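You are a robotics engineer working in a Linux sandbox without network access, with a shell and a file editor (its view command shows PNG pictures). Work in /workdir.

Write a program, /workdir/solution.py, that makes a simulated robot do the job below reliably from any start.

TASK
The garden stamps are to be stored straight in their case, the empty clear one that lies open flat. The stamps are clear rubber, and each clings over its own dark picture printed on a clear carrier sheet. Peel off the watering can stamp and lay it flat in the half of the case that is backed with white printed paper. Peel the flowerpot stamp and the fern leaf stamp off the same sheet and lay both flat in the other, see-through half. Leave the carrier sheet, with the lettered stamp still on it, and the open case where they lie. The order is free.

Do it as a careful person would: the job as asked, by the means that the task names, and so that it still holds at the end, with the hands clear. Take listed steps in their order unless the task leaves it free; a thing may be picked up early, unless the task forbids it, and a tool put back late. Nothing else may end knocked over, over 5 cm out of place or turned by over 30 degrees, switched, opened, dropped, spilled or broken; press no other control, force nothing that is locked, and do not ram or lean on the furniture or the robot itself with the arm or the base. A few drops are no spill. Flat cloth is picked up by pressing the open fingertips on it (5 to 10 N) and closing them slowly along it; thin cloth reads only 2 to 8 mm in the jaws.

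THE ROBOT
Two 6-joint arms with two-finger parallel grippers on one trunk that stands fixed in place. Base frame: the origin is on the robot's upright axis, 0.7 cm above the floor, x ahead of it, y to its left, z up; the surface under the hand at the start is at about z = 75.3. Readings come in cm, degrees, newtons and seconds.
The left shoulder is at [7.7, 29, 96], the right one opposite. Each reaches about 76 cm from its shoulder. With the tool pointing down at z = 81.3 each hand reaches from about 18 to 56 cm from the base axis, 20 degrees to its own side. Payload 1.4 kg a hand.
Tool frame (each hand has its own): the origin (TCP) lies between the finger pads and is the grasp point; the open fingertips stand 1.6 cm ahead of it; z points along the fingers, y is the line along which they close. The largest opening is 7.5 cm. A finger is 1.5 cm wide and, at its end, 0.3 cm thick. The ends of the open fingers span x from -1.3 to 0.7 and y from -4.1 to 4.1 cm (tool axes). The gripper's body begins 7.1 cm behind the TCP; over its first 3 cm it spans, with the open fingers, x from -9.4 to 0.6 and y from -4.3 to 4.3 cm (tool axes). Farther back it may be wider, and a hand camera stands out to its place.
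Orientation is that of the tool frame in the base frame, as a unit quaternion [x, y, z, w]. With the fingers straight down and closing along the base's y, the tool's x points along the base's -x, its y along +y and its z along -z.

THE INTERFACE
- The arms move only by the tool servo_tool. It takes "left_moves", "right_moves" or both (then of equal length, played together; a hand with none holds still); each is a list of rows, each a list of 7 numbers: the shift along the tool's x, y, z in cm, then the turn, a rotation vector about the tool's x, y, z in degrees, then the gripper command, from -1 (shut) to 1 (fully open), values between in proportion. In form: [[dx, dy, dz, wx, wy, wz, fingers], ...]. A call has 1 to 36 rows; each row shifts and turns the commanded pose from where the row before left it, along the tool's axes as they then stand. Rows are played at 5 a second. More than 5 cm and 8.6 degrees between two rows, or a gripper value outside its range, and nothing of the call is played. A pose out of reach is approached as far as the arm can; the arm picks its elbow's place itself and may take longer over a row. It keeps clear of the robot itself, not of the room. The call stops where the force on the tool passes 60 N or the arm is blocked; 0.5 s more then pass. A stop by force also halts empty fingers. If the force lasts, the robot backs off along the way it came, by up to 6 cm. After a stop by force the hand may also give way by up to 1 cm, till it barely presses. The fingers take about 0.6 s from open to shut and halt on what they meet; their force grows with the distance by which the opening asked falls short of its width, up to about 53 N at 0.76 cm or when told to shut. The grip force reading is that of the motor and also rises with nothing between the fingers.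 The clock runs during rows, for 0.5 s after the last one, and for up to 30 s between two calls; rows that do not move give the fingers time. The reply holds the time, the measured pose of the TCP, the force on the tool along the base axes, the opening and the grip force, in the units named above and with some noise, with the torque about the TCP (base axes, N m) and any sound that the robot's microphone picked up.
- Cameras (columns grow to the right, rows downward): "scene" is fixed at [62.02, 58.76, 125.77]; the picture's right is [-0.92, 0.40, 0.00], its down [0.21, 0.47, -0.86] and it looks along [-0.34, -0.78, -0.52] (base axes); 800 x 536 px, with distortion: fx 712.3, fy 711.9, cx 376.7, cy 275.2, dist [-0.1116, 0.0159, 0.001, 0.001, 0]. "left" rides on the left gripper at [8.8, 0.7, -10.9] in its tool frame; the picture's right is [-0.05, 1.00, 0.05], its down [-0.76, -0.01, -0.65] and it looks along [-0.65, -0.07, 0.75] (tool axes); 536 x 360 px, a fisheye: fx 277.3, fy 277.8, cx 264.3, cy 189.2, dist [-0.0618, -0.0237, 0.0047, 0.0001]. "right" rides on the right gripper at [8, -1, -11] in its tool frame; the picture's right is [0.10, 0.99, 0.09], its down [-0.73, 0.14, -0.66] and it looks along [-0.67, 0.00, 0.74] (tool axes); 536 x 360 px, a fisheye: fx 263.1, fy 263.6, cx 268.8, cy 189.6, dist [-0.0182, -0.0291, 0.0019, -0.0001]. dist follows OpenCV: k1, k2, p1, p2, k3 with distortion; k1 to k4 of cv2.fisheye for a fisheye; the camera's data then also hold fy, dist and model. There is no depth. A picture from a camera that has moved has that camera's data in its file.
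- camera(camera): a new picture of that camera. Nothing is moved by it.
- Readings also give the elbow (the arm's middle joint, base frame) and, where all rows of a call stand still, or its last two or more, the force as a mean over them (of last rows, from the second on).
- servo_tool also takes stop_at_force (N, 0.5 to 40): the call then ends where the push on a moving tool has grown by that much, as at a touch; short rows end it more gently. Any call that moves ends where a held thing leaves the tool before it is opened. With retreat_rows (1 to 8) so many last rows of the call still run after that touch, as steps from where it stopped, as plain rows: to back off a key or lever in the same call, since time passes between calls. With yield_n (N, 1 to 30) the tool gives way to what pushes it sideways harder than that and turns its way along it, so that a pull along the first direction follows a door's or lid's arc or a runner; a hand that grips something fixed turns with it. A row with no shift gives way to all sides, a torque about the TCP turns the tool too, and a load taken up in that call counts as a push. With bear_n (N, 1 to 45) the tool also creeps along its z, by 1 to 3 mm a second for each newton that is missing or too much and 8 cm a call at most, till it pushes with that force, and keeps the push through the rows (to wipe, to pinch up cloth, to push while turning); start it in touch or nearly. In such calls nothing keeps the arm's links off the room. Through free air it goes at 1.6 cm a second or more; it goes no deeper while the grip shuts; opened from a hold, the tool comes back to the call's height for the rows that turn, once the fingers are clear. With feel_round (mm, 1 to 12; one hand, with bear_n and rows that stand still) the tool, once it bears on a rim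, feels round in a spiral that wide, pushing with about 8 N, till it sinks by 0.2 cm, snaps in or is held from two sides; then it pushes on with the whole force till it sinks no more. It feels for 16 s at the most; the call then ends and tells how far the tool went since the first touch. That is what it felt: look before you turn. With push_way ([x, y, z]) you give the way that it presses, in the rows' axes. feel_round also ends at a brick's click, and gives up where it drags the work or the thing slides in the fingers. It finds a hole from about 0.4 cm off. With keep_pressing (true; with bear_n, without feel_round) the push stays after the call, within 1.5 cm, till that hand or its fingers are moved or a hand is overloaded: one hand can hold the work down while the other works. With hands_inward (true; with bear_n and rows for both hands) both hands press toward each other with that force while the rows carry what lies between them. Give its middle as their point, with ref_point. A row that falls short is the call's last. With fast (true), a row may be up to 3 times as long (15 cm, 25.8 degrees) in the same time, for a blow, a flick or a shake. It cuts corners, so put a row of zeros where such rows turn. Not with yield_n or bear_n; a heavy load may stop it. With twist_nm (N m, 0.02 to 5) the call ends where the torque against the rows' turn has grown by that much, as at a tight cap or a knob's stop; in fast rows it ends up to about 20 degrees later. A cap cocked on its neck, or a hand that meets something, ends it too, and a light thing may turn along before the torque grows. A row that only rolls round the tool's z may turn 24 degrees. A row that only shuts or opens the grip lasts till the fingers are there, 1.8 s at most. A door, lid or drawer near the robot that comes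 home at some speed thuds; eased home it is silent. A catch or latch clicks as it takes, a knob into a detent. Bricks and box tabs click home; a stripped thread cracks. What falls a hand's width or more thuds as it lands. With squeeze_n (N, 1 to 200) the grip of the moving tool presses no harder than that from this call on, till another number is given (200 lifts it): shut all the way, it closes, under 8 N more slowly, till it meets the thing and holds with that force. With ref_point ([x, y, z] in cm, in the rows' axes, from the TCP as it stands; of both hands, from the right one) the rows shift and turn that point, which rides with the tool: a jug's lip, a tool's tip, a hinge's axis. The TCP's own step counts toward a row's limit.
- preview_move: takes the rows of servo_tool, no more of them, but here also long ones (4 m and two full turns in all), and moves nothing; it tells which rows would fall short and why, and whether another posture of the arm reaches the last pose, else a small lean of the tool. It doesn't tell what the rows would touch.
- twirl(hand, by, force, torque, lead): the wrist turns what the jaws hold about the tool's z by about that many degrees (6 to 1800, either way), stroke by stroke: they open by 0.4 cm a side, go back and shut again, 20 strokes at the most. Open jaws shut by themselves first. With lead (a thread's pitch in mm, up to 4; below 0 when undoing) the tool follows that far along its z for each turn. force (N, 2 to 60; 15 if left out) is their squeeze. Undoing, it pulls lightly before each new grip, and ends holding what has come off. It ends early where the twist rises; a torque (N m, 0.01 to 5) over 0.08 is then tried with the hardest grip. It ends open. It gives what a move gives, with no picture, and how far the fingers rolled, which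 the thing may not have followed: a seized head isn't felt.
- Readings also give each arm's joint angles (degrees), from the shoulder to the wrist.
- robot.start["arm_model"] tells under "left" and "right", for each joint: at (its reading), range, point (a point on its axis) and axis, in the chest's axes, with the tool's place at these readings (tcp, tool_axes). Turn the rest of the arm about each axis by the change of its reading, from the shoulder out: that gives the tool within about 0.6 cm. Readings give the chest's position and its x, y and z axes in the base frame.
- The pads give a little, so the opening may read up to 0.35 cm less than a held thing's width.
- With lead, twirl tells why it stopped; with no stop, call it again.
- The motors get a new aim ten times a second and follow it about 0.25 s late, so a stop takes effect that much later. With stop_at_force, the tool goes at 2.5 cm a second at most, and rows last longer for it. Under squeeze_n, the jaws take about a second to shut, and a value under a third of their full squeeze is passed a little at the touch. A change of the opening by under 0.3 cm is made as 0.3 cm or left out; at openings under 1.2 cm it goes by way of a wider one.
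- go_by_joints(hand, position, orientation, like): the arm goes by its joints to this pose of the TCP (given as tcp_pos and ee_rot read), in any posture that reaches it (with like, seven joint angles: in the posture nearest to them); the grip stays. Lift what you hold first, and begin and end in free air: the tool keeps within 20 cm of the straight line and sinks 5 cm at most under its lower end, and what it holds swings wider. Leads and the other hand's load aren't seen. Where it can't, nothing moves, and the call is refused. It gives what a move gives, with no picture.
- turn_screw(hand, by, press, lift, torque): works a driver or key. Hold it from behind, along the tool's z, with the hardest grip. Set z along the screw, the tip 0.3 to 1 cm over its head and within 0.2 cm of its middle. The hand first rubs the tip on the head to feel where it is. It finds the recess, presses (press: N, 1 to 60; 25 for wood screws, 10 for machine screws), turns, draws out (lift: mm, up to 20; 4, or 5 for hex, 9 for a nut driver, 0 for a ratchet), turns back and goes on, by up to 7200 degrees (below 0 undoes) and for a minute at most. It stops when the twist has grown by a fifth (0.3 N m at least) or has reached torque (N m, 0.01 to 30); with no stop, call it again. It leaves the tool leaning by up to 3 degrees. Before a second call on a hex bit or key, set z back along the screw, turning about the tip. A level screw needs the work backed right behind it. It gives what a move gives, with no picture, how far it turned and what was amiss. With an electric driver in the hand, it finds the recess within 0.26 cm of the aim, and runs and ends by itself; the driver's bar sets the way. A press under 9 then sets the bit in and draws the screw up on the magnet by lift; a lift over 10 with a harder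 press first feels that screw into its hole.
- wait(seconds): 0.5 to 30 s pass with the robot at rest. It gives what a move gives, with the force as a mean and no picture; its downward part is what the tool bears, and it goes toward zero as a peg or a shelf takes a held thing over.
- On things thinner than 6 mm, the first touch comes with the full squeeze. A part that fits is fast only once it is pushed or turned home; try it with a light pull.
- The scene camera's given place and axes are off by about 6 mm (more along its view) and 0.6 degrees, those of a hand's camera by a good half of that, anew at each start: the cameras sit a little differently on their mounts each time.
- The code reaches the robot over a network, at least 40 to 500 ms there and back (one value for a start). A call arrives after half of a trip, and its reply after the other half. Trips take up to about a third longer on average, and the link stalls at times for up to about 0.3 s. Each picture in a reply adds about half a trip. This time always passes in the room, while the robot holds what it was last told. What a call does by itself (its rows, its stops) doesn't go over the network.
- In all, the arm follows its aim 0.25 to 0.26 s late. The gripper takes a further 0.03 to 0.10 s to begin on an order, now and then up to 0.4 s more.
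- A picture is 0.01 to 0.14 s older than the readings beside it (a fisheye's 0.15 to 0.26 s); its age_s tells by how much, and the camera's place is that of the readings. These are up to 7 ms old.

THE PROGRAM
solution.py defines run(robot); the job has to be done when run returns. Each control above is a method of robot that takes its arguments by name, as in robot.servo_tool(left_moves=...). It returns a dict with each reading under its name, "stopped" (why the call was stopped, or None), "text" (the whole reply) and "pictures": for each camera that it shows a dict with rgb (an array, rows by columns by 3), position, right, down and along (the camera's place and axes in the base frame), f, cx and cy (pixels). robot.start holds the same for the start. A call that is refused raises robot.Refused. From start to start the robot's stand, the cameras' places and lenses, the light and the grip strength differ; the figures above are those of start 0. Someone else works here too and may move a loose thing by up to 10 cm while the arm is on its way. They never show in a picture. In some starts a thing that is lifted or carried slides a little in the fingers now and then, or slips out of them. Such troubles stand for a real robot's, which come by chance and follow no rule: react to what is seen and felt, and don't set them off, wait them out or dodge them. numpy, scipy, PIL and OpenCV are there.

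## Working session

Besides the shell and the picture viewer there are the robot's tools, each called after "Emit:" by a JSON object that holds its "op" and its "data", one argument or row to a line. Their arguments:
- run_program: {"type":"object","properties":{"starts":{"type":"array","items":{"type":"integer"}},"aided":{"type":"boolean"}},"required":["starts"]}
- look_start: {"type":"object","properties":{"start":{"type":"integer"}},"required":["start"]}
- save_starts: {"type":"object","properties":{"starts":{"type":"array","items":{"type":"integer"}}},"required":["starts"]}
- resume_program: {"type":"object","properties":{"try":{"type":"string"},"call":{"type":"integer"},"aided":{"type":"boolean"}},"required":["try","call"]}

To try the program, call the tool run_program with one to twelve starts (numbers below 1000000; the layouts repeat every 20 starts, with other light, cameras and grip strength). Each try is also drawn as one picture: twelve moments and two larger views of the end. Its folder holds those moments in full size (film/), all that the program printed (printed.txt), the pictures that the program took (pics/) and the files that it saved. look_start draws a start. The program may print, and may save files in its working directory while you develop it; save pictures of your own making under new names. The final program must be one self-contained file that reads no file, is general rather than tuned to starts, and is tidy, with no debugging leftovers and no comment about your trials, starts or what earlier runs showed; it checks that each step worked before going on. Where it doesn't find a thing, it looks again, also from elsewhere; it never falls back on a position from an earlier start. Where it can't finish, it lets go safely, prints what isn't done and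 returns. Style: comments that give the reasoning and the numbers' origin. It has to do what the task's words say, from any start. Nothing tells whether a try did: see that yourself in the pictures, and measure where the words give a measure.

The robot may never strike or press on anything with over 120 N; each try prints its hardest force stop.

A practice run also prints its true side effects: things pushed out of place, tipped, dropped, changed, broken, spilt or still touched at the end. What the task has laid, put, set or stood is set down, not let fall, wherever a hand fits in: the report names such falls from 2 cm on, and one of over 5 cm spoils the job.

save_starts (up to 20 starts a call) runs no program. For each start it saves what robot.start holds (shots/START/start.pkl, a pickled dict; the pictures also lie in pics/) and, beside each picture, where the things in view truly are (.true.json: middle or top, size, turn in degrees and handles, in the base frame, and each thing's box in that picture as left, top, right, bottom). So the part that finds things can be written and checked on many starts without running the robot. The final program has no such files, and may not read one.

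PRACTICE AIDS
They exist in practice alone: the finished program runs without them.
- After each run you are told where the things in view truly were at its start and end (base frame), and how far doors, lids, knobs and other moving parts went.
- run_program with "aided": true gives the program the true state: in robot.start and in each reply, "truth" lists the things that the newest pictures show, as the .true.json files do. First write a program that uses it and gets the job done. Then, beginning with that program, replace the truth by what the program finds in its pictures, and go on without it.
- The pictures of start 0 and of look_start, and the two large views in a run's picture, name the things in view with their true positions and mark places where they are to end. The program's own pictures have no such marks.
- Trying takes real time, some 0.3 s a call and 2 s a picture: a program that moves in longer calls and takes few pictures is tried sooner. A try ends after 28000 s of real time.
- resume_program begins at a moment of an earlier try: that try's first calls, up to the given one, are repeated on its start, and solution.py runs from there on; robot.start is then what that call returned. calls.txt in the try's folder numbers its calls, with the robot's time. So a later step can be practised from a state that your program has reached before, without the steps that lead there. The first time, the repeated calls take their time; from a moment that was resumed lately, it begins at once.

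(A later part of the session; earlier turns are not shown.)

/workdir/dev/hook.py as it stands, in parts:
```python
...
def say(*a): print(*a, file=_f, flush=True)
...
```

```bash
cd /workdir && cat src/d_hand.py src/e_job.py
```

```text
# ------------------------------------------------------------------------------ the hands

# The nib is the fingertips' corner on the camera's side (tool frame). It is their lowest point
# when they lean away from the robot, so all poses of a hand are poses of its nib.
NIB = np.array([0.6, 0.0, 1.6])
WIDE_OPEN = 7.5


def stance(position, yaw, lean):
    """The nib's pose with the fingers closing across the heading `yaw` and leaning along it."""
    return pose(position, turn([0, 0, yaw]) @ turn([0, 180 - lean, 0]))


def gripper_blocks(width, margin=0.25):
    """Convex blocks, in the nib's frame, that cover the fingers and the gripper's body."""
    sections = [(margin, 1.2, 0.25), (-2.4, 2.6, 0.6), (-6.5, 6.5, 2.4), (-8.7, 10, 2.4)]  # z, breadth, thickness
    for side in (1, -1):
        for pair in zip(sections, sections[1:]):
            yield [(x, side * (width / 2 + y), z) for z, breadth, thickness in pair
                   for x in (margin, -breadth - margin) for y in (-margin, thickness + margin)]
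    yield [(x, y, z) for x in (0.3, -10.5) for y in (-5, 5) for z in (-8, -12)]


def fit_fingers(view, mount, width):
    """Shifts the camera's mount till drawn fingertips cover the seen ones. Returns misfit and mount."""
    def silhouette(shift, side, pixels):
        sections = ((0, (0, -1.08), (0.035, 0.3)), (-2.4, (0.06, -3.3), (0.035, 0.69)))
        wedge = [(x, side * (width / 2 + y), z) for z, xs, ys in sections for x in xs for y in ys]
        corners = view.pixels(wedge, pose(shift) @ mount)
        hull = corners[cv2.convexHull(np.float32(corners), returnPoints=False)[:, 0]]
        sides = np.roll(hull, -1, axis=0) - hull
        normals = sides[:, ::-1] * [1, -1] / norm(sides, axis=1)[:, None]
        outside = (pixels @ normals.T - (hull * normals).sum(axis=1)).max(axis=-1)
        return cv2.GaussianBlur(np.clip(0.5 - outside, 0, 1), (0, 0), 0.9)

    def misfit(shift):
        errors = []
        for side, pixels in patches:
            grey, inside = view.grey[pixels[..., 1], pixels[..., 0]].ravel(), silhouette(shift, side, pixels).ravel()
            ramp = (pixels - pixels.mean(axis=(0, 1))).reshape(-1, 2)  # the background may shade off
            terms = np.c_[inside, 1 - inside, (1 - inside)[:, None] * ramp]
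            levels = np.linalg.lstsq(terms, grey, rcond=None)[0]
            errors.append((terms @ levels - grey) / max(levels[1] - levels[0], 1))
        return np.concatenate(errors)

    tips = np.array([[0, width / 2, 0], [0, -width / 2, 0]])
    seen, patches = view.pixels(tips, mount), []
    for side, tip in zip((1, -1), seen):  # each dark tip is sought within 25 pixels, some 1.3 cm
        u, v = np.int32(tip.round())
        pixels = np.dstack(np.meshgrid(np.arange(u - 16, u + 17), np.arange(v - 8, v + 22)))
        scores = cv2.matchTemplate(view.grey[v - 33:v + 47, u - 41:u + 42],
                                   -np.float32(silhouette(np.zeros(3), side, pixels)), cv2.TM_CCOEFF_NORMED)
        offset = np.array(cv2.minMaxLoc(scores)[3]) - 25
        tip += offset
        patches.append((side, pixels + offset))
    rough = least_squares(lambda shift: (view.pixels(tips, pose(shift) @ mount) - seen).ravel(), np.zeros(3)).x
    fit = least_squares(misfit, rough, loss='soft_l1', f_scale=0.1, max_nfev=20)
    return float(fit.fun.std()), pose(fit.x) @ mount


class Arm:
    """One arm's kinematics and springiness."""
    JOINTS = [0, 1, 3, 4, 5, 6]  # the third of the seven readings is a fixed joint
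    STIFFNESS = np.array([8000, 8000, 8000, 1000, 1000, 1000])  # N cm per radian: torque over lag

    def __init__(self, start, side):
        model = start['arm_model'][side]
        chest = pose(start['chest position'], np.array(start['chest axes']).T)
        self.zero = np.array(model['at'])[self.JOINTS]
        self.points = apply(chest, model['point'])[self.JOINTS]
        self.axes = np.array(model['axis'])[self.JOINTS] @ chest[:3, :3].T
        self.nib = chest @ pose(model['tcp'], np.array(model['tool_axes']).T) @ pose(NIB)
        self.low, self.high = (np.array(model['range'])[self.JOINTS] + [3, -3]).T
        self.low[2] = 22  # the elbow is straight at 14 degrees

    def forward(self, angles):
        """The nib's pose and its Jacobian."""
        frame, points, axes = np.eye(4), [], []
        for point, axis, rotation in zip(self.points, self.axes, turn(self.axes * (angles - self.zero)[:, None])):
            points.append(apply(frame, point))
            axes.append(frame[:3, :3] @ axis)
            frame = frame @ pose(point - rotation @ point, rotation)
        nib = frame @ self.nib
        return nib, np.vstack([np.cross(axes, nib[:3, 3] - points).T, np.transpose(axes)])

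    def solve(self, target, angles=(30, 50, 70, 40, 90, 0)):
        """The allowed angles that come nearest to `target`."""
        angles, weight = np.float64(angles), np.array([1, 1, 1, 20, 20, 20])  # 20 cm: the hand's length
        for _ in range(30):
            nib, jacobian = self.forward(angles)
            error = np.r_[target[:3, 3] - nib[:3, 3], np.radians(turn_vector(target[:3, :3] @ nib[:3, :3].T))]
            room = np.radians(np.clip([self.low - angles, self.high - angles], -20, 20))
            step = np.degrees(lsq_linear(jacobian * weight[:, None], error * weight, tuple(room), 'bvls').x)
            angles = angles + step
            if abs(step).max() < 0.05:
                break
        return angles

    def reaches(self, target):
        """Whether `target` leaves every joint some room for corrections."""
        angles = self.solve(target)
        return min((angles - self.low).min(), (self.high - angles).min()) > 4

    def straining(self, held, force, moment=(0, 0, 0)):
        """The aim that makes the nib, held at `held`, exert just this force and moment.

        Simply aiming lower would also push sideways, and drag the light mat along.
        """
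        angles = self.solve(held)
        torques = self.forward(angles)[1].T @ np.r_[force, moment]
        return self.forward(angles + np.degrees(torques / self.STIFFNESS))[0]


class Hand:
    """One gripper. `aim` is its commanded pose, `read` the motors' reading, `nib` where it truly is."""

    def __init__(self, robot, side, hands):
        self.robot, self.side, self.hands = robot, side, hands
        self.arm = Arm(robot.start, side)
        self.note(robot.start)
        self.aim, self.opening = self.read, WIDE_OPEN
        self.mount = self.given_mount = inv(self.read) @ View(robot.start['pictures'][side]).pose
        self.twist = np.eye(3)  # the reading's error of tilt, in the tool's axes

    def note(self, reply):
        rotation = Rotation.from_quat(reply[f'{self.side}_ee_rot']).as_matrix()
        self.read = pose(reply[f'{self.side}_tcp_pos'], rotation) @ pose(NIB)
        self.width = reply[f'{self.side}_gripper_width']
        # A stop, or a pose that the robot can't take, changes what it holds as commanded.
        if 'commanded pose is now' in reply['text'] or f'{self.side} hand out of reach' in reply['text']:
            self.aim = self.read

    @property
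    def nib(self):
        return self.read @ pose(rotation=self.twist)

    @property
    def camera(self):
        return self.nib @ self.mount

    @property
    def resisted(self):
        """Whether something keeps the jaws apart. Flat rubber does; arched rubber is too soft."""
        return self.width > self.opening + 0.4

    def as_read(self, target):
        return target @ pose(rotation=self.twist.T)

    def send(self, aim, pace=2.5, swing=6, rest=0, **options):
        """Moves the aim straight to `aim`, by `pace` cm and `swing` degrees a row, within the arm's reach."""
        way, spin = aim[:3, 3] - self.aim[:3, 3], turn_vector(self.aim[:3, :3].T @ aim[:3, :3])
        count = int(np.clip(np.ceil(max(norm(way) / pace, norm(spin) / swing)), 1, 36 - rest))
        fingers = float(np.clip(2 * self.opening / WIDE_OPEN - 1, -1, 1))
        rows, last, angles = [], self.aim, self.arm.solve(self.aim)
        for share in np.arange(1, count + 1) / count:
            angles = self.arm.solve(pose(self.aim[:3, 3] + share * way, self.aim[:3, :3] @ turn(share * spin)), angles)
            here = self.arm.forward(angles)[0]
            step = pose(NIB) @ inv(last) @ here @ pose(-NIB)
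            rows.append([*step[:3, 3].tolist(), *turn_vector(step[:3, :3]).tolist(), fingers])
            last = here
        reply = self.robot.servo_tool(**{f'{self.side}_moves': rows + rest * [[0] * 6 + [fingers]]}, **options)
        self.aim = last
        for hand in self.hands:
            hand.note(reply)
        return reply

    def bring(self, aim, **how):
        """As `send`, but all the way: the robot takes a stamp that gives in the jaws for a lost one, and stops."""
        for _ in range(5):
            stopped = self.send(aim, **how)['stopped']
            if not stopped:
                return
            if 'held thing' not in stopped:
                break
        raise Trouble(f'the {self.side} arm is held up ({stopped})')

    def go(self, target, **how):
        self.bring(self.as_read(target), **how)

    def nudge(self, way, spin=(0, 0, 0), **how):
        self.bring(pose(self.aim[:3, 3] + way, turn(spin) @ self.aim[:3, :3]), **how)

    def set_fingers(self, opening, rest=1, **options):
        self.opening = opening
        self.bring(self.aim, rest=rest, **options)

    def look(self):
        view = View(self.robot.camera(camera=self.side)['pictures'][self.side])
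        self.read = view.pose @ inv(self.given_mount)
        for block in gripper_blocks(self.width):
            view.hide(block, self.mount)
        return view

    def least_lean(self, position, yaw, least=14):
        """The least lean at which the hand can work at `position`, or None.

        Leaning lengthens the reach; past 48 degrees the hand's camera would meet the desk.
        """
        for lean in range(least, 49, 2):
            if all(self.arm.reaches(self.as_read(raised(stance(position, yaw, lean), z))) for z in (-1.5, 3.5)):
                return lean
        return None

    def touch_down(self, target):
        """Sinks onto the surface at `target`, steering out the joints' lag. Returns the miss.

        The force reading is mostly friction, so the touch is known by the nib no longer following.
        """
        stalled, trail = 0, []
        for _ in range(30):
            error, height = target[:3, 3] - self.nib[:3, 3], self.read[2, 3]
            spin = turn_vector(target[:3, :3] @ self.nib[:3, :3].T)
            gain = 0.6 if error[2] < -0.35 else 0  # steering in touch would drag the work
            drop = 0.6 if error[2] < -1.5 else 0.4
            self.nudge([*(gain * error[:2]), -drop], 0.7 * gain * spin, pace=0.12, swing=0.5)
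            trail.append(self.nib[:3, 3] - target[:3, 3])
            stalled = stalled + drop if height - self.read[2, 3] < 0.3 * drop and error[2] > -0.6 else 0
            # Joint friction alone can hold the nib back for up to 1 cm of aim.
            if stalled > (0.3 if error[2] > -0.15 else 1.1):
                break
        # The fingertips stay where they first touched, though the reading creeps on as the arm flexes.
        return next(miss for miss in trail if miss[2] < trail[-1][2] + 0.15)


# ------------------------------------------------------------------------------ the job

HOVER = 4.5     # the nib's height for aiming and carrying: a drooping stamp clears the rim, a lost one falls little
PRESS = 6       # N on the sheet while the jaws close, or they ride up over the 3 mm of rubber
SHIFTS = (0, 0.15, -0.15, 0.3, 0, -0.3, 0.15)
ROLL = 1
SHEET_MATCH = 0.6   # least scores that count as found: midway between those of the
CASE_MATCH = 0.5    # things themselves and those of the best look-alikes on the desk
STAMP_MATCH = 0.5
SURE_MATCH = 0.68


class Find(NamedTuple):
    score: float
    place: np.ndarray  # a stamp's pose in the frame of the sheet, or else of the case
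    on_sheet: bool


class Job:
    """`sheet` and `case` are their poses as last seen, `stored` holds the stored stamps' poses in the case."""

    def __init__(self, robot):
        self.robot, self.hands = robot, []
        self.hands += [Hand(robot, side, self.hands) for side in ('left', 'right')]
        self.sheet = self.case = None
        self.stored = {}
        self.calibrated = []

    # -- finding things

    def park(self, hand):
        """Up, then aside: out of the other hand's way and out of the scene camera's view of the work."""
        rest = stance([30, 28 if hand.side == 'left' else -28, 92], 0, 15)
        if hand.read[2, 3] < rest[2, 3] - 6:
            hand.nudge([-2, 0, 5])
        if norm(hand.read[:3, 3] - rest[:3, 3]) > 3:
            hand.send(rest, rest=1)

    def read_desk(self, view, camera):
        """Searches a whole picture for the sheet and the case. Returns whether it showed both."""
        desk = pose([45, 0, 76])  # the middle of what the arms reach, at about the desk's height
        for _, guess in search_sheet(view, inv(desk) @ camera, 30, range(0, 360, 8))[:3]:
            match, fitted = fit_sheet(view, inv(desk @ guess) @ camera, tilt_known=not view.fisheye)
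            if match > SHEET_MATCH:
                sheet = camera @ inv(fitted)
                self.sheet = level(sheet[:3, 3], yaw_of(sheet))
                desk[2, 3] = sheet[2, 3]
                break
        rough = desk @ search_case(view, inv(desk) @ camera, 30, range(0, 360, 6))[1]
        score, correction = search_case(view, inv(rough) @ camera, 2, range(-3, 4))
        if score > CASE_MATCH:
            self.case = rough @ correction
        return match > SHEET_MATCH and score > CASE_MATCH

    def look_over_desk(self):
        """Finds the sheet and the case with the scene camera, or failing that with the hands' cameras."""
        for hand in self.hands:
            self.park(hand)
        view = View(self.robot.camera(camera='scene')['pictures']['scene'])
        if self.read_desk(view, view.pose):
            return
        self.sheet = self.case = None
        for hand in self.hands:
            for x in (32, 40, 48):
                hand.send(stance([x, 5 if hand.side == 'left' else -5, 90], 0, 14), rest=2)
                self.read_desk(hand.look(), hand.camera)
            self.park(hand)
            if self.sheet is not None and self.case is not None:
                return
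        raise Trouble('the carrier sheet or the open case is nowhere to be seen')

    def glance_at_sheet(self, hand, reach=5, yaws=(-6, 0, 6)):
        """A view from this hand with its camera in the sheet's frame, or None."""
        view = hand.look()
        guesses = []
        for height in (-1.5, 0, 1.5):
            camera = raised(inv(self.sheet) @ hand.camera, height)
            score, found = search_sheet(view, camera, reach, yaws)[0]
            guesses.append((score, inv(found) @ camera))
        match, camera = fit_sheet(view, max(guesses, key=lambda guess: guess[0])[1])
        return (view, camera) if match > SHEET_MATCH else None

    def sight_sheet(self, hand, *search):
        """Fixes the sheet's pose against this hand's readings. Returns the view and its camera, or None.

        The sheet lies level, so a tilt that it seems to have is the reading's error.
        """
        sight = self.glance_at_sheet(hand, *search)
        if sight is None:
            return None
        view, camera = sight
        nib = camera @ inv(hand.mount)
        heading = turn([0, 0, yaw_of(hand.read) - yaw_of(nib)])
        self.sheet = pose(hand.read[:3, 3] - heading @ nib[:3, 3], heading)
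        self.case[2, 3] = self.sheet[2, 3]  # the trays' floors are level with the sheet
        hand.twist = hand.read[:3, :3].T @ heading @ nib[:3, :3]
        return view, camera

    def sight_case(self, hand):
        """Fixes the case's pose against this hand's readings. Returns the view and its camera, or None."""
        view = hand.look()
        score, found = search_case(view, inv(self.case) @ hand.camera, 12, range(-36, 37, 3))
        if score < CASE_MATCH:
            return None
        self.case = self.case @ found
        return view, inv(self.case) @ hand.camera

    def survey_pose(self, hand, stamp):
        """High over the sheet, where the camera sees the fingertips against the plain mat beyond it."""
        behind_tips = apply(self.sheet, [0, stamp.home[1] / 2, 0]) + [10, 0, 0]
        for lean in range(20, 42, 2):
            target = stance(behind_tips, 0, lean)
            to_camera = target[:3, :3] @ hand.given_mount[:3, 3]
            target = pose(9 * to_camera / to_camera[2]) @ target
            if hand.arm.reaches(hand.as_read(target)):
                break
        return target

    def survey_sheet(self, hand, stamp):
        """A steep look at the whole sheet, always from about the same place."""
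        for _ in range(3):
            place = self.survey_pose(hand, stamp)
            hand.opening = WIDE_OPEN
            hand.go(place, rest=2)
            if hand not in self.calibrated:
                self.calibrate(hand)
            before = self.sheet
            sight = self.sight_sheet(hand, 12, range(-36, 37, 6))
            if sight and norm((self.sheet - before)[:3, 3]) < 4:
                return sight
            if not sight:
                self.look_over_desk()
        raise Trouble('the hand\'s camera does not find the carrier sheet')

    def calibrate(self, hand):
        """The fingertips lie up to 1 cm from where the camera's data put them, so they are measured."""
        fits = []
        for way in ([0, 2, 1.5], [0, -4, 0], [0, 2, -1.5]):
            fits.append(fit_fingers(hand.look(), hand.given_mount, hand.width))
            if len(fits) == 1 and fits[0][0] < 0.1:  # more than this means clutter behind the tips
                break
            hand.nudge(way, rest=2)
        hand.mount = min(fits, key=lambda fit: fit[0])[1]
        self.calibrated.append(hand)

    def others(self, stamp, frame=np.eye(4)):
        """Pose, in `frame`, and shape of all that stands out from the surface besides `stamp`."""
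        things = [(self.sheet, lettering), (self.case, case_walls)]
        things += [(self.case @ self.stored[other] if other in self.stored else self.sheet @ pose([*other.home, 0]),
                    other.outline) for other in STAMPS if other is not stamp]
        return [(inv(frame) @ place, shape) for place, shape in things]

    def seek_round_case(self, hand, stamp, centre):
        """Looks steeply down at `centre` (case's frame) for the stamp."""
        place = apply(self.case, [*centre, 6])
        hand.opening = WIDE_OPEN
        hand.go(stance(place, 0, hand.least_lean(place, 0, least=4) or 30), rest=2)
        sight = self.sight_case(hand)
        if sight is None:
            return Find(0, None, False)
        sheet = inv(self.case) @ self.sheet, lambda x, y: box(x, y, *SHEET_HALF) - 0.6
        return Find(*search_round_case(stamp, *sight, centre, self.others(stamp, self.case) + [sheet]), False)

    def seek(self, hand, stamp, before, laid):
        """Looks for the stamp where it should be, then on the sheet, then along the way between."""
        def finds():
            if laid:
                yield self.seek_round_case(hand, stamp, stamp.spot)
                yield self.seek_round_case(hand, stamp, np.add(stamp.spot, (-1.5, 2)))
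            now = self.survey_sheet(hand, stamp)
            yield Find(*search_round_sheet(stamp, before, now, self.others(stamp, self.sheet)), True)
            home = apply(inv(self.case) @ self.sheet, [*stamp.home, 0])[:2]
            for share in (0.4, 0.7, 1.1):
                yield self.seek_round_case(hand, stamp, home + share * (stamp.spot - home))

        best = Find(STAMP_MATCH, None, False)
        for find in finds():
            best = max(best, find, key=lambda item: item.score)
            if best is find and (find.score > SURE_MATCH or laid and in_its_tray(stamp, find)):
                break
        if best.place is None:
            raise Trouble('it has left its print and is nowhere to be seen')
        return best

    # -- handling

    def plan_grip(self, hand, stamp, frame, shift, slack):
        """The nib's pose, the opening and the stamp's width for a pinch on the stamp at `frame`.

        Each fingertip lands up to `slack` from the stamp, but no nearer to another thing than to it.
        """
        plans, gaps = [], np.arange(0.15, slack + 0.01, 0.05)
        for quarter in range(4):
            yaw, width = (yaw_of(frame) + 90 * quarter + 180) % 360 - 180, stamp.widths[quarter % 2]
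            jaws = level(frame[:3, 3], yaw) @ pose([stamp.grip + shift, 0, 0])
            lean = hand.least_lean(jaws[:3, 3], yaw)
            if lean is None:
                continue
            rooms = [np.minimum(gaps, clearance(apply(jaws, np.outer(width / 2 + gaps + 0.3, (0, side, 0))),
                                                self.others(stamp))) for side in (1, -1)]
            left, right = gaps[np.argmax(rooms, axis=1)]
            cramped = max(0.3 - np.max(rooms, axis=1).min(), 0)
            # The leaning fingertip meets the rubber with a V whose middle lies ahead of the nib.
            ahead = 0.13 / np.tan(np.radians(2 * lean)) if stamp.slim else 0
            target = stance(apply(jaws, [-ahead, (left - right) / 2, 0]), yaw, lean)
            plans.append((lean + abs(yaw) / 4 + 100 * cramped, target, width + left + right, width))
        if not plans:
            raise Trouble('it lies out of reach')
        return min(plans, key=lambda plan: plan[0])[1:]

    def hover(self, hand, stamp, find, attempt):
        """Brings the open fingers over the stamp. Returns where they are to land, its width and the last sight."""
        def frame():
            return (self.sheet if find.on_sheet else self.case) @ find.place

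        for _ in range(4):
            # After a failed pinch the stamp may have crept unseen, so the jaws open wider.
            target, hand.opening, width = self.plan_grip(hand, stamp, frame(), SHIFTS[attempt], 1.0 if attempt else 0.6)
            grip = inv(frame()) @ target
            hand.go(raised(target, HOVER), rest=2, squeeze_n=200)
            sight = self.sight_sheet(hand) if find.on_sheet else self.sight_case(hand)
            target = frame() @ grip
            if sight and norm(target[:2, 3] - hand.read[:2, 3]) < 1:
                return target, width, sight
        raise Trouble('the hand\'s camera loses it close by')

    def stand_on(self, hand, target, tolerance):
        """Sets the open fingertips down at `target`, anew if they miss it, and presses them on."""
        for tries_left in range(5, -1, -1):
            miss = hand.touch_down(target)
            along, across, _ = abs(turn([0, 0, -yaw_of(target)]) @ miss)
            if (along < tolerance and across < 0.3) or not tries_left:
                break
            hand.nudge([*-miss[:2], 4], pace=0.3)
        hand.bring(hand.arm.straining(hand.read, (0, 0, -PRESS)), pace=0.3)

    def pinch(self, hand, narrowest, squeeze):
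        """Closes in the smallest steps that the gripper makes, as jaws that hit the rubber fast jump over it."""
        for opening in np.arange(narrowest, hand.opening - 0.3, 0.32)[::-1]:
            hand.set_fingers(opening, squeeze_n=squeeze)
            if hand.width > opening + 0.65:
                break

    def work_loose(self, hand, stamp, width, attempt):
        """Pinches the stamp and works at it. Returns whether it gave way between the jaws."""
        foot = hand.read
        narrowest, squeeze = (0.63 * width, 12) if stamp.slim else (width - 0.8, 30)
        self.pinch(hand, narrowest, squeeze)
        for aim in peeling_strokes(hand.arm, stamp, foot, ROLL * (-1) ** attempt):
            if not hand.resisted or hand.read[2, 3] > foot[2, 3] + 1.7:
                break
            hand.send(aim, pace=0.4, swing=1.5)
        if stamp.slim and not hand.resisted:
            hand.bring(hand.arm.straining(foot, (0, 0, -PRESS)), pace=0.4, swing=1.5)
            self.pinch(hand, narrowest, squeeze)
        return not hand.resisted

    def let_go(self, hand, width):
        """Opens just clear of the surface: fingers that opened while pressing would shove it."""
        height = hand.read[2, 3]
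        hand.bring(raised(hand.read, 0.6), pace=0.5)
        for _ in range(5):
            if hand.read[2, 3] > height + 0.15:
                break
            hand.nudge([0, 0, 0.3])
        hand.set_fingers(min(width + 1.4, WIDE_OPEN), rest=2, squeeze_n=200)
        hand.nudge([0, 0, HOVER], pace=0.8)

    def lift(self, hand, stamp, find, attempt):
        """Peels the stamp off what it lies on. Returns its width in the jaws, or None if it stayed behind."""
        target, width, before = self.hover(hand, stamp, find, attempt)
        self.stand_on(hand, target, 0.12 if stamp.slim else 0.25)
        free = self.work_loose(hand, stamp, width, attempt) or not find.on_sheet
        if not free:  # still flat between the jaws: has the sheet come up with it?
            sight = self.glance_at_sheet(hand)
            free = sight is not None and (sight[1] @ inv(hand.mount))[2, 3] > 1
        if free:
            hand.go(raised(target, HOVER), pace=0.6, rest=2)
            on_print = find.on_sheet and norm(find.place[:2, 3] - stamp.home) < 1
            now = self.glance_at_sheet(hand) if on_print else None
            if now is None or print_is_bare(stamp, before, now):
                return width
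        hand.touch_down(target)
        self.let_go(hand, width)
        return None

    def lay_down(self, hand, stamp, width):
        """Carries the stamp low to its tray, sets it on the floor there and pats it flat."""
        lean = min(np.degrees(np.arccos(-hand.nib[2, 2])), 26)

        def target():
            return stance(apply(self.case, [*stamp.spot, 0]), (yaw_of(self.case) + 45) % 90 - 45, lean)

        for _ in range(3):
            hand.go(pose([2, 0, HOVER]) @ target(), pace=1.5, rest=2)
            if self.sight_case(hand) and norm(target()[:2, 3] - hand.read[:2, 3]) < 5:
                break
        # Coming down backward trails a drooping stamp out flat instead of standing it on end.
        hand.go(raised(target(), 2), pace=0.5)
        hand.touch_down(target())
        foot = hand.nib
        self.let_go(hand, width)
        hand.set_fingers(0.6, rest=3)
        hand.touch_down(pose([0.3, 0, 0.3]) @ foot)
        hand.nudge([0, 0, HOVER + 1], pace=0.8)

    def choose_hand(self, stamp):
        """The hand that has to lean least; between equals, the one on the stamp's side."""
        point, yaw = apply(self.sheet, [*stamp.home, 0]), (yaw_of(self.sheet) + 90) % 180 - 90
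        return min(self.hands, key=lambda hand: (hand.least_lean(point, yaw) or 90, norm(hand.read[:3, 3] - point)))

    def store(self, stamp):
        """Brings one stamp into its tray, following it up wherever it gets to."""
        self.look_over_desk()
        hand = self.choose_hand(stamp)
        before = self.survey_sheet(hand, stamp)
        find = Find(1, pose([*stamp.home, 0]), True)
        for attempt in range(len(SHIFTS)):
            width = self.lift(hand, stamp, find, attempt)
            if width:
                self.lay_down(hand, stamp, width)
            find = self.seek(hand, stamp, before, laid=bool(width))
            if in_its_tray(stamp, find):
                self.stored[stamp] = find.place
                return
        raise Trouble('it does not stay in the fingers')


def peeling_strokes(arm, stamp, foot, first_side):
    """Aims that work a pinched stamp loose, ever harder. `foot` is where the nib stands."""
    heading = turn([0, 0, yaw_of(foot)])
    if stamp.slim:
        for side in (first_side, -first_side):
            for moment in range(30, 136, 15):
                yield arm.straining(foot, (0, 0, -PRESS), heading @ [side * moment, 0, 0])
    else:
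        for tip in (7, 0, 8, 0, 9, 0, 10, 0, 11, 0):
            yield arm.straining(pose(foot[:3, 3], turn(heading @ [0, -tip, 0]) @ foot[:3, :3]), (0, 0, -PRESS))
    for height in np.arange(0, 4, 0.5):
        yield arm.straining(raised(foot, height), (0, 0, 2))


def in_its_tray(stamp, find):
    points = grid(4, 4, CELL)
    x, y, _ = apply(find.place, points[stamp.outline(points[..., 0], points[..., 1]) < RUBBER_MARGIN]).T
    return not find.on_sheet and box(x, y - stamp.spot[1], *TRAY_HALF).max() < -0.3


def run(robot):
    job = Job(robot)
    for stamp in STAMPS:
        try:
            job.store(stamp)
        except (Trouble, robot.Refused) as trouble:
            print(f'Not done: the {stamp.name} stamp, because {trouble}.')
    for hand in job.hands:
        job.park(hand)
```

```bash
cd /workdir && cat dev/hook.py dev/mk.sh dev/br.sh dev/lg.py dev/t16.py; ls dev runs
```

```text
# ---- dev logging
import pickle, traceback
np.set_printoptions(precision=2, suppress=True, linewidth=220)
_f, _g, LOG, TRUTH, NCALL = open('say.txt', 'w'), open('brief.txt', 'w'), [], {}, [0]
NM = {'sheet': 'watering can stamp sheet', 'pot': 'flowerpot stamp', 'fern': 'fern stamp', 'can': 'watering can stamp', 'case': 'garden stamp case'}
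def say(*a): print(*a, file=_f, flush=True)
def brief(*a): print(NCALL[0], *a, file=_g, flush=True); say('##', *a)
def fmt(v, p=1): return ','.join(f'{x:.{p}f}' for x in v)
def angles_of(R):
    a = Rotation.from_matrix(R @ np.diag([-1., 1, -1])).as_euler('ZXY', degrees=True); return np.array([a[0], -a[2], a[1]])
FIRST = {}
def state(name):
    if NM[name] not in TRUTH: return ''
    t, sh = TRUTH[NM[name]], TRUTH[NM['sheet']]; s0 = FIRST[NM['sheet']]; z0 = s0['centre'][2]
    c = turn([0, 0, -sh['yaw']]) @ (np.array(t['centre']) - sh['centre'])
    return f"{name}({fmt(c[:2])}) y{t['yaw']-sh['yaw']:.0f} t{t['tilt']} z{t['foot_top_z'][0]-z0:.1f}-{t['foot_top_z'][1]-z0:.1f} sh{fmt(np.array(sh['centre'])-s0['centre'])}"
class Spy:
    subject = 'fern'
    def __init__(self, robot):
        self.robot, self.start, self.Refused = robot, robot.start, robot.Refused; Spy.job = None; self.take(robot.start); FIRST.update(TRUTH); NCALL[0] = 0
    def take(self, r):
        NCALL[0] += 1
        for t in r.get('truth') or []: TRUTH[t['name']] = t
        return r
    def camera(self, **k): return self.take(self.robot.camera(**k))
    def servo_tool(self, **k): return self.take(self.robot.servo_tool(**k))
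    def wait(self, **k): return self.take(self.robot.wait(**k))
_send, _look = Hand.send, Hand.look
def send(self, *a, **k):
    r = _send(self, *a, **k); s = self.side
    who = [f.name for f in traceback.extract_stack()[:-1] if f.name not in ('go', 'nudge', 'set_fingers', 'g', 'bring')][-1]
    extra = [l[:110] for l in r['text'].split('\n') if not l.startswith(('t:', 'left_', 'right_', 'chest')) and 'allow a turn' not in l]
    self.line = f"{fmt(self.nib[:3,3],2)} a{fmt(angles_of(self.nib[:3,:3]))} e{fmt(self.read[:3,3]-self.aim[:3,3])} F{fmt(r[s+'_force'],0)} w{self.width},{r[s+'_grip_force']:.0f} {state(Spy.subject)}"
    say(NCALL[0], s[0], who, self.line, *extra)
    if any('held thing' not in e for e in extra): brief('!!', *extra)
    elif extra and who not in ('work_loose', 'lift', 'pinch'): word(f'LEFT@{NCALL[0]}:{who}')
    return r
def look(self):
    v = _look(self); who = [f.name for f in traceback.extract_stack()[:-1]][-3:]
    LOG.append(dict(n=NCALL[0], side=self.side, who=who, subject=Spy.subject, nib=self.nib, mount=self.mount, width=self.width, truth=dict(TRUTH), sheet=np.copy(Spy.job.sheet), case=np.copy(Spy.job.case)))
    return v
Hand.send, Hand.look = send, look
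def dump(): pickle.dump(LOG, open('log.pkl', 'wb'))

SHORT = {'fern leaf': 'fern', 'flowerpot': 'pot', 'watering can': 'can'}
CALLS = []
def word(*a): print(*a, end=' ', file=_g, flush=True); say('##', *a)
def wrap(owner, name, after, before=None):
    G = globals(); f = getattr(owner, name) if owner else G[name]
    def g(*a, **k):
        if before: before(*a)
        n = NCALL[0]; r = f(*a, **k); after(r, NCALL[0] - n, *a); return r
    if owner: setattr(owner, name, g)
    else: G[name] = g
def _begin(job, stamp): Spy.job = job; Spy.subject = SHORT[stamp.name]; word(f'\n{NCALL[0]} {Spy.subject}:')
def _found(kind):
    def after(r, n, stamp, *a):
        word(f'{kind}@{NCALL[0]} {r[0]:.2f}({fmt(r[1][:2,3])},{yaw_of(r[1]):.0f})'); say('   truth', state(Spy.subject))
        if kind == 'S': CALLS.append(dict(kind=kind, name=stamp.name, views=[(v.n, c) for v, c in a[:2]], args=[(f, s.__name__) for f, s in a[2]], result=r, truth=dict(TRUTH)))
        else: CALLS.append(dict(kind=kind, name=stamp.name, views=[(a[0].n, a[1])], args=(a[2], [(f, s.__name__) for f, s in a[3]]), result=r, truth=dict(TRUTH)))
    return after
def _fit(r, n, view, *a):
    say('FIT', round(r[0], 2))
    if view.fisheye: LOG[-1].update(cam=r[1], match=r[0])
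    if r[0] < .8: word(f'fit{r[0]:.2f}')
def _case(r, n, view, cam, reach, yaws):
    say('CASE', round(r[0], 2), r[1][:2, 3])
    if r[0] < .58 and reach < 30: word(f'case{r[0]:.2f}')
wrap(Hand, 'look', lambda r, n, h: setattr(r, 'n', NCALL[0]))
wrap(Job, 'store', lambda r, n, *a: word('DONE', state(Spy.subject).split()[-1] if TRUTH else ''), _begin)
wrap(None, 'fit_fingers', lambda r, n, *a: word(f'cal{r[0]:.2f}'))
wrap(None, 'fit_sheet', _fit); wrap(None, 'search_case', _case)
wrap(None, 'search_round_sheet', _found('S')); wrap(None, 'search_round_case', _found('C'))
wrap(Job, 'stand_on', lambda r, n, j, h, t, *a: word(f'| {h.side[0]}{angles_of(t[:3,:3])[1]:.0f} n{n} x{h.miss[0]:.2f}'))
wrap(Job, 'pinch', lambda r, n, j, h, *a: word(f'w{h.width}@{NCALL[0]}'))
wrap(Job, 'work_loose', lambda r, n, j, h, *a: r or word('HELD'))
_strokes = peeling_strokes
def peeling_strokes(*a):
    k = 0
    try:
        for k, aim in enumerate(_strokes(*a)): yield aim
    finally: word(f's{k}')
wrap(Hand, 'touch_down', lambda r, n, h, *a: setattr(h, 'miss', r))
wrap(None, 'print_is_bare', lambda r, n, *a: word('bare' if r else 'COVERED', *state(Spy.subject).split()[3:4]))
_run = run
def run(robot):
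    robot = Spy(robot)
    try: _run(robot)
    finally: dump(); pickle.dump(CALLS, open('found.pkl', 'wb'))
    if TRUTH:
        robot.camera(camera='scene'); word('\nEND', *[' '.join(state(n).split()[2:4]) for n in SHORT.values()], 'case', fmt(np.array(TRUTH[NM['case']]['centre']) - FIRST[NM['case']]['centre']))
    word('\n')
cd /workdir; cat src/*.py dev/hook.py $@ > solution.py; python3 -m py_compile solution.py && python3 -m pyflakes solution.py 2>/dev/null | head
cd /workdir; r=$(ls runs | tail -1 | cut -c1-3); for d in runs/${1:-$r}_*; do echo -n "${d#runs/}"; cat $d/brief.txt; cat $d/printed.txt | tail -3; done
import sys,glob,pickle,os; sys.path.insert(0,'/workdir/dev')
import geo
for _f in sorted(glob.glob('/workdir/src/*.py')): exec(open(_f).read())
def load(run):
    L=pickle.load(open(f'/workdir/runs/{run}/log.pkl','rb'))
    F=sorted((f for f in glob.glob(f'/workdir/runs/{run}/pics/*.png') if '/000_' not in f and 'scene' not in f),key=lambda f:int(os.path.basename(f).split('_')[0]))
    for e,f in zip(L,F): e['file']=f; e['run']=run
    return {e['n']:e for e in L if 'file' in e}
def view(e):
    v=View(geo.loadpic(e['file']))
    for b in gripper_blocks(e['width']): v.hide(b,e['mount'])
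    return v
def mont(ims,cols,out='/workdir/dev/m.png'):
    ims=[np.uint8(np.clip(i,0,255)) for i in ims]; ims=[np.dstack([i]*3) if i.ndim==2 else i for i in ims]
    ims+=[0*ims[0]]*(-len(ims)%cols)
    cv2.imwrite(out,np.vstack([np.hstack(ims[i:i+cols]) for i in range(0,len(ims),cols)]))
def show(items,cols=3,crop=np.s_[20:280,70:470],scale=1):
    ims=[]
    for r,n in items:
        a=cv2.imread(load(r)[n]['file'])[crop].astype('f4'); a=(a/np.percentile(a,99.5))**.7*255
        ims.append(cv2.resize(a,None,fx=scale,fy=scale,interpolation=cv2.INTER_CUBIC if scale>1 else cv2.INTER_AREA))
    mont(ims,cols)
NM = {'sheet': 'watering can stamp sheet', 'pot': 'flowerpot stamp', 'fern': 'fern stamp', 'can': 'watering can stamp', 'case': 'garden stamp case'}
exec(open('/workdir/dev/lg.py').read())
ST={s.name:s for s in STAMPS}; SH={'fern leaf':'fern','flowerpot':'pot','watering can':'can'}
def calls(pat):
    for d in sorted(glob.glob(f'/workdir/runs/{pat}_*/found.pkl')):
        run=d.split('/')[-2]; L=load(run)
        for c in pickle.load(open(d,'rb')):
            c.update(run=run,L=L,n=c['views'][-1][0],stamp=ST[c['name']],s=SH[c['name']]); yield c
def sights(c): return [(view(c['L'][n]),cam) for n,cam in c['views']]
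def things(lst):
    return [(f,globals().get(n) or (lambda x,y: box(x,y,*SHEET_HALF)-.6)) for f,n in lst]
if __name__=='__main__':
    ims=[]
    for c in calls('02[12]'):
        if c['kind']=='C' and c['s']=='can' and (c['run'][9:],c['n']) in (('5',179),('27',182),('35',198),('24',592)):
            v,cam=sights(c)[0]; P=grid(7,7,.05)+[-1,TRAY_Y,.1]
            top,sh=v.top_view(v.log,P,cam); w,_=v.top_view(v.warmth,P,cam)
            rgb=cv2.imread(c['L'][c['n']]['file']); t=np.dstack([v.top_view(rgb[...,i],P,cam)[0] for i in range(3)])
            print(c['run'],np.median(t,axis=(0,1)))
            ims.append(np.vstack([(t-np.median(t,axis=(0,1)))*4+150,np.dstack([128+(blur(w,3)-np.median(w))*3000]*3)]))
    mont(ims,4)
dev:
R.pkl
base.py
br.sh
cams.py
e1.py
e2.py
e3.py
fing.py
fx.pkl
geo.py
h1.py
hook.py
kin.py
lay.py
lg.py
m.png
m2.png
mk.sh
mont.py
q.py
ref0.npy
ref1.npy
ref2.npy
t1.pkl
t1.py
t10.py
t11.py
t12.py
t13.py
t14.py
t15.py
t16.py
t17.py
t18.py
t19.py
t2.py
t3.py
t4.py
t5.py
t6.py
t7.py
t8.py
t9.py
tpl0.py
tpl1.py
tpl2.py
v1.py
x1.py
x2.py
x3.py
x4.py
x5.py

runs:
002_start8
003_start8
004_start11
004_start15
004_start19
004_start25
004_start28
004_start5
005_start8
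006_start8
007_start8
008_start8
009_start2
009_start8
010_start5
010_start8
011_start5
011_start8
012_start17
012_start4
012_start9
013_start17
013_start4
013_start9
014_start0
014_start7
014_start8
015_start0
015_start7
015_start8
016_start7
016_start8
016_start9
017_start2
017_start7
017_start8
017_start9
018_start13
018_start16
018_start17
018_start5
019_start1
019_start17
019_start2
019_start3
019_start5
019_start6
020_start17
020_start5
020_start6
021_start17
021_start2
021_start3
021_start5
021_start6
022_start20
022_start21
022_start24
022_start27
022_start29
022_start30
022_start32
022_start34
022_start35
022_start38
022_start45
022_start48
023_start3
023_start38
023_start48
024_start22
024_start24
024_start30
024_start32
024_start38
025_start22
025_start24
025_start37
025_start38
```

```bash
cd /workdir && cat dev/x4.py dev/x5.py; sh dev/br.sh 025 | cut -c1-400
```

```text
PLAN = []
def zr(name='fern'):
    z0 = FIRST[NM['sheet']]['centre'][2]; return np.array(TRUTH[NM[name]]['foot_top_z']) - z0
def note(h, foot):
    a = angles_of(h.read[:3,:3]) - angles_of(foot[:3,:3])
    word(f"[{a[2]:.1f}d {h.read[2,3]-foot[2,3]:.1f}z {zr()[1]:.1f} w{h.width:.2f}]".replace('0.', '.'))
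def rolls(S, P, moments):
    def strokes(h, foot):
        heading = turn([0, 0, yaw_of(foot)])
        for M in moments: yield h.arm.straining(foot, (0, 0, -P), heading @ [M, 0, 0])
    return f'roll S{S} P{P}', S, strokes
def rocks(S, P, tips):
    def strokes(h, foot):
        heading = turn([0, 0, yaw_of(foot)])
        for t in tips: yield h.arm.straining(pose(foot[:3, 3], turn(heading @ t) @ foot[:3, :3]), (0, 0, -P))
    return f'rock S{S} P{P}', S, strokes
def work_loose(self, hand, stamp, width, attempt):
    name, S, strokes = PLAN[attempt]; word(name)
    foot = hand.read; narrowest = 0.63 * width
    self.pinch(hand, narrowest, S)
    for aim in strokes(hand, foot):
        if not hand.resisted or hand.read[2, 3] > foot[2, 3] + 1.7: break
        hand.send(aim, pace=0.4, swing=1.5); note(hand, foot)
    hand.bring(hand.arm.straining(foot, (0, 0, -PRESS)), pace=0.4, swing=1.5)
    if not hand.resisted: self.pinch(hand, narrowest, S)
    return not hand.resisted
Job.work_loose = work_loose
def rel(name='fern'):
    t, sh = TRUTH[NM[name]], TRUTH[NM['sheet']]
    c = turn([0, 0, -sh['yaw']]) @ (np.array(t['centre']) - sh['centre'])
    return level([c[0], c[1], 0], (t['yaw'] - sh['yaw'] + 90) % 180 - 90)
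def _run(robot):
    job = Job(robot); st = STAMPS[0]; _begin(job, st)
    job.look_over_desk(); h = job.choose_hand(st); job.survey_sheet(h, st)
    for attempt in range(len(PLAN)):
        p = rel() if norm(rel()[:2, 3] - st.home) > .2 else pose([*st.home, 0])
        word('\n  ')
        w = job.lift(h, st, Find(1, p, True), attempt); word(state('fern').split()[0], state('fern').split()[-1])
        if zr()[0] > 1: word('OK'); break
        if w: h.set_fingers(7, squeeze_n=200)
def _run(robot):
    job = Job(robot); st = STAMPS[0]; _begin(job, st)
    job.look_over_desk(); h = job.choose_hand(st); job.survey_sheet(h, st)
    global SHIFTS
    for shift in (0, -.3, .3):
        SHIFTS = (shift,); word(f'\n  {shift:+.1f}')
        target, width, before = job.hover(h, st, Find(1, pose([*st.home, 0]), True), 0)
        grip = inv(job.sheet) @ target; t0 = target
        for z in (8, 6, 4.5, 3.2, 2, 1.2):
            h.go(raised(target, z), pace=.6, rest=2); keep = job.sheet, h.twist
            s = job.sight_sheet(h)
            if s:
                d = (job.sheet @ grip - t0)[:3, 3]; word(f'[{(s[1] @ inv(h.mount))[2,3]:.1f}: {fmt(d,2)} {LOG[-1]["match"]:.2f}]'.replace('0.', '.'))
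                if z == 4.5: t45 = job.sheet @ grip, job.sheet
            job.sheet, h.twist = keep
        target, job.sheet = t45
        h.go(raised(target, 4.5))
        job.stand_on(h, target, .12)
        plan = (inv(job.sheet) @ target)[0, 3] + h.miss[0] - st.home[0]
        job.pinch(h, 4.7, 12); word(f'plan {plan:+.2f}')
        s = job.glance_at_sheet(h)
        if s:
            nib = (s[1] @ inv(h.mount))[:3, 3]; c = s[1][:3, 3]; hit = c + (nib - c) * c[2] / (c[2] - nib[2])
            word(f'seen {nib[0]-st.home[0]:+.2f} z{nib[2]:+.2f} hit {hit[0]-st.home[0]:+.2f}')
        h.set_fingers(6.5); job.let_go(h, 5.4)
        if zr()[1] > .6 or norm(rel()[:2, 3] - st.home) > .25: word('MOVED'); break
025_start22
0 fern: cal0.05 
  +0.0 [7.2: -.03,-.06,.07 .90] [5.8: .00,-.02,.05 .85] [5.0: -.04,.06,.02 .81] fit0.74 [4.1: -.01,.04,-.01 .74] fit0.65 [3.1: -.01,.09,-.01 .65] fit0.58 | r46 n12 x0.09 w5.52@39 plan +0.10 fit0.37 
  -0.3 fit0.80 [8.9: -.17,-.14,.02 .93] [5.3: -.02,.01,.04 .84] fit0.79 [4.2: -.01,.03,.02 .79] fit0.73 [3.5: -.00,.00,-.00 .73] fit0.68 [2.9: -.00,.01,-.04 .68] fit0.59 | r44 n12 x-0.00 w5.15@77 plan -0.31 fit0.39 
  +0.3 fit0.78 [8.9: -.16,.04,-.11 .92] [6.8: -.21,.08,-.06 .90] fit0.79 [4.6: -.08,.12,.03 .79] fit0.65 [2.9: -.04,.15,.00 .65] fit0.58 fit0.54 | r46 n13 x0.04 w4.65@117 plan +0.35 fit0.38 
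END t0 z0.0-0.3 t0 z0.0-0.3 t0 z0.0-0.3 case 0.0,0.0,0.0 
 025_start24
0 fern: cal0.07 
  +0.0 [7.0: .36,-.12,.26 .90] [5.1: .09,-.04,.14 .86] [4.0: -.14,.04,.01 .82] fit0.70 [2.5: -.30,.12,-.13 .70] fit0.62 [1.8: -.40,.18,-.18 .62] fit0.59 | r42 n28 x-0.07 w5.48@55 plan -0.09 fit0.30 
  -0.3 fit0.79 [6.4: .15,.01,.12 .89] [5.1: -.09,-.01,-.05 .86] [3.8: -.20,-.02,-.13 .81] fit0.74 [3.0: -.30,-.01,-.21 .74] fit0.68 [2.4: -.39,.03,-.29 .68] fit0.68 [2.6: -.40,.03,-.34 .68] | r42 n13 x0.11 w5.51@94 plan -0.21 fit0.29 
  +0.3 [7.0: .05,-.20,.08 .91] [6.1: .05,-.19,.04 .88] [5.1: .00,-.18,-.01 .86] [4.2: .01,-.11,-.01 .82] fit0.74 [2.8: .05,-.15,-.03 .74] fit0.66 [2.0: -.03,-.10,-.08 .66] | r40 n11 x0.04 w5.51@131 plan +0.32 fit0.65 seen -0.01 z+0.28 hit +1.01 
END t0 z0.0-0.3 t0 z0.0-0.3 t0 z0.0-0.3 case 0.0,0.0,0.0 
 025_start37
0 fern: cal0.07 
  +0.0 [6.5: .07,-.00,.07 .94] [5.6: .02,-.01,.05 .91] [4.6: -.02,.00,-.01 .89] [4.0: -.06,-.02,-.02 .87] [2.9: -.03,.01,-.02 .83] fit0.78 [2.2: -.06,.02,-.02 .78] | r42 n12 x-0.01 w5.52@39 plan -0.02 fit0.55 
  -0.3 [7.6: .01,-.01,.03 .95] [6.3: .01,.02,.05 .93] [5.0: -.06,.11,.05 .90] [3.9: -.04,.02,.07 .87] [2.9: -.07,.06,.06 .84] fit0.79 [2.1: -.07,.07,.04 .79] | r40 n12 x0.04 w5.52@77 plan -0.28 fit0.60 seen -0.26 z+0.07 hit -0.04 
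  +0.3 [8.6: -.01,-.11,-.11 .95] [5.6: .04,-.05,-.00 .91] [4.9: .03,-.04,-.06 .90] [3.9: .01,-.03,-.07 .87] [3.0: .01,-.02,-.07 .82] fit0.78 [2.5: -.02,-.05,-.09 .78] | r42 n12 x0.03 w4.74@115 plan +0.31 fit0.53 
END t0 z0.0-0.4 t0 z0.1-0.4 t0 z0.1-0.4 case 0.0,0.0,0.0 
 025_start38
0 fern: case0.45 case0.47 cal0.05 
  +0.0 [8.0: -.60,.30,.13 .97] [5.4: -.27,.19,.07 .96] [3.8: -.02,.02,-.01 .96] [2.9: .15,-.12,-.06 .95] [2.1: .23,-.19,-.11 .95] [1.8: .25,-.22,-.18 .95] | r14 n11 x-0.03 w5.51@47 plan -0.28 seen -0.41 z+0.03 hit -0.37 
  -0.3 [8.1: -.61,.34,.08 .97] [5.9: -.36,.25,.04 .97] [4.0: -.20,.16,.01 .96] [2.9: -.09,.06,-.06 .95] [2.0: .04,-.03,-.09 .95] [1.3: .13,-.11,-.11 .94] | r14 n12 x0.03 w4.64@85 plan -0.51 seen -1.01 z+0.16 hit -0.86 
  +0.3 [6.6: -.71,.56,.24 .97] [5.4: -.74,.59,.23 .97] [3.5: -.44,.42,.16 .96] [2.4: -.26,.30,.12 .95] [1.1: -.05,.13,.06 .94] [.3: .06,.06,.04 .92] | r14 n11 x-0.01 w4.64@122 plan +0.04 seen -0.82 z+0.21 hit -0.61 
END t0 z0.0-0.3 t0 z0.0-0.3 t0 z0.0-0.3 case 0.0,0.0,0.0 
 
```

```bash
cd /workdir && cat > dev/t20.py <<'E'
import re,glob,sys
for d in sorted(glob.glob(f'runs/{sys.argv[1]}_*')):
    out=[]
    for l in open(d+'/say.txt'):
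        m=re.match(r'(\d+) . (lift|lay_down|carry) .* (fern|pot|can)\((.*?)\) y\S+ t(\d+) z(-?[\d.]+)-(-?[\d.]+)',l)
        if m and float(m[6])>.5: out.append(f"{m[3][0]}{m[2][1]}:{m[6]}-{m[7]}")
    print(d[9:],*out)
E
python3 dev/t20.py 022; grep -n "LEFT\|held thing" runs/022_start35/say.txt | cut -c1-220 | tail -5; ls runs/022_start35; cat runs/022_start35/printed.txt
```

```text
start20 fi:4.6-6.5 fa:4.3-6.3 fa:2.2-4.2 pi:3.9-5.1 pa:4.5-5.8 pa:2.1-3.4 ci:4.7-6.5 ca:4.1-6.0 ca:2.4-4.2
start21 fi:5.1-7.0 fa:4.0-5.9 fa:2.3-4.2 pi:3.3-4.6 pa:4.3-5.6 pa:2.6-3.8 ci:4.4-6.3 ca:4.0-5.9 ca:1.6-3.4
start24 pi:4.5-5.8 pa:4.7-6.0 pa:2.9-4.2 ci:3.0-7.2 ca:2.4-6.6
start27 fi:3.4-5.5 fa:4.4-6.4 fa:2.3-4.3 pi:3.4-4.8 pa:4.3-5.7 pa:2.3-3.7 ci:3.3-5.7 ca:2.6-5.1 ca:0.8-3.3
start29 fi:4.2-6.2 fa:4.1-6.2 fa:1.8-3.9 pi:4.8-6.1 pa:4.0-5.3 pa:2.9-4.1 ci:5.0-6.9 ca:4.1-6.0 ca:2.2-4.1
start30 fi:5.0-7.0 fa:3.8-5.9 fa:1.4-3.5 pi:4.5-5.9 pa:4.0-5.4 pa:1.7-3.1 ci:5.0-6.9 ca:4.4-6.3 ca:1.9-3.9
start32 fi:4.3-6.2 fa:4.3-6.3 fa:1.8-3.8 pi:4.6-6.0 pa:4.0-5.6 pa:1.7-3.2 ci:3.7-6.0 ca:3.6-6.1 ca:1.4-3.9
start34 fi:4.5-6.4 fa:4.5-6.5 fa:2.5-4.4 pi:3.6-4.8 pa:4.3-5.5 pa:2.6-3.8 ci:4.5-6.4 ca:3.8-5.7 ca:2.3-4.1
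start35 fi:3.3-5.3 fa:4.3-6.3 fa:2.4-4.4 pi:3.4-4.8 pa:4.3-5.7 pa:2.2-3.6 ci:4.2-6.1
start38 pi:3.3-4.7 pa:4.2-5.6 pa:1.9-3.3 ci:4.5-6.4 ca:3.7-5.6 ca:2.1-3.9
start45 fi:3.6-5.5 fa:4.3-6.2 fa:2.4-4.4 pi:2.5-3.8 pi:3.6-5.0 pa:4.3-5.7 pa:2.3-3.6 ci:3.2-5.0 ca:3.8-5.7 ca:2.0-3.8
start48 fi:3.3-5.4 fa:4.3-6.3 fa:2.5-4.5 pi:3.6-5.0 pa:4.4-5.9 pa:2.4-3.8 ci:3.3-5.3 ca:4.1-6.0 ca:1.8-3.8
49:42 r pinch 49.06,-9.59,76.18 a6.2,14.1,0.5 e0.0,0.0,0.0 F1,1,-1 w3.32,1 fern(2.0,-5.3) y1 t1 z0.2-2.1 sh0.1,0.9,0.0 stopped in row 2 (right hand): the held thing left the tool; the commanded pose is now the measured o
118:100 r work_loose 44.49,-10.55,76.11 a5.6,15.8,0.5 e0.0,0.0,0.0 F-2,0,1 w2.12,3 pot(-2.2,-5.8) y1 t10 z0.1-1.4 sh0.2,0.9,0.0 stopped in row 2 (right hand): the held thing left the tool; the commanded pose is now the m
190:161 l work_loose 44.49,-0.67,76.81 a8.7,20.9,-0.6 e0.0,0.0,0.0 F1,1,0 w2.52,3 can(-0.1,5.0) y-1 t8 z-0.2-1.5 sh0.2,1.0,0.0 stopped in row 5 (left hand): the held thing left the tool; the commanded pose is now the mea
195:164 l lay_down 37.76,-0.32,80.46 a6.8,12.9,1.1 e0.0,0.0,0.0 F-0,1,-1 w2.46,0 can(-3.3,6.3) y-2 t0 z0.0-0.3 sh0.2,1.0,0.0 stopped in row 5 (left hand): the held thing left the tool; the commanded pose is now the measu
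196:## LEFT@164:lay_down
brief.txt
calls.txt
film
film.png
found.pkl
log.pkl
pics
printed.txt
say.txt
solution.py
```

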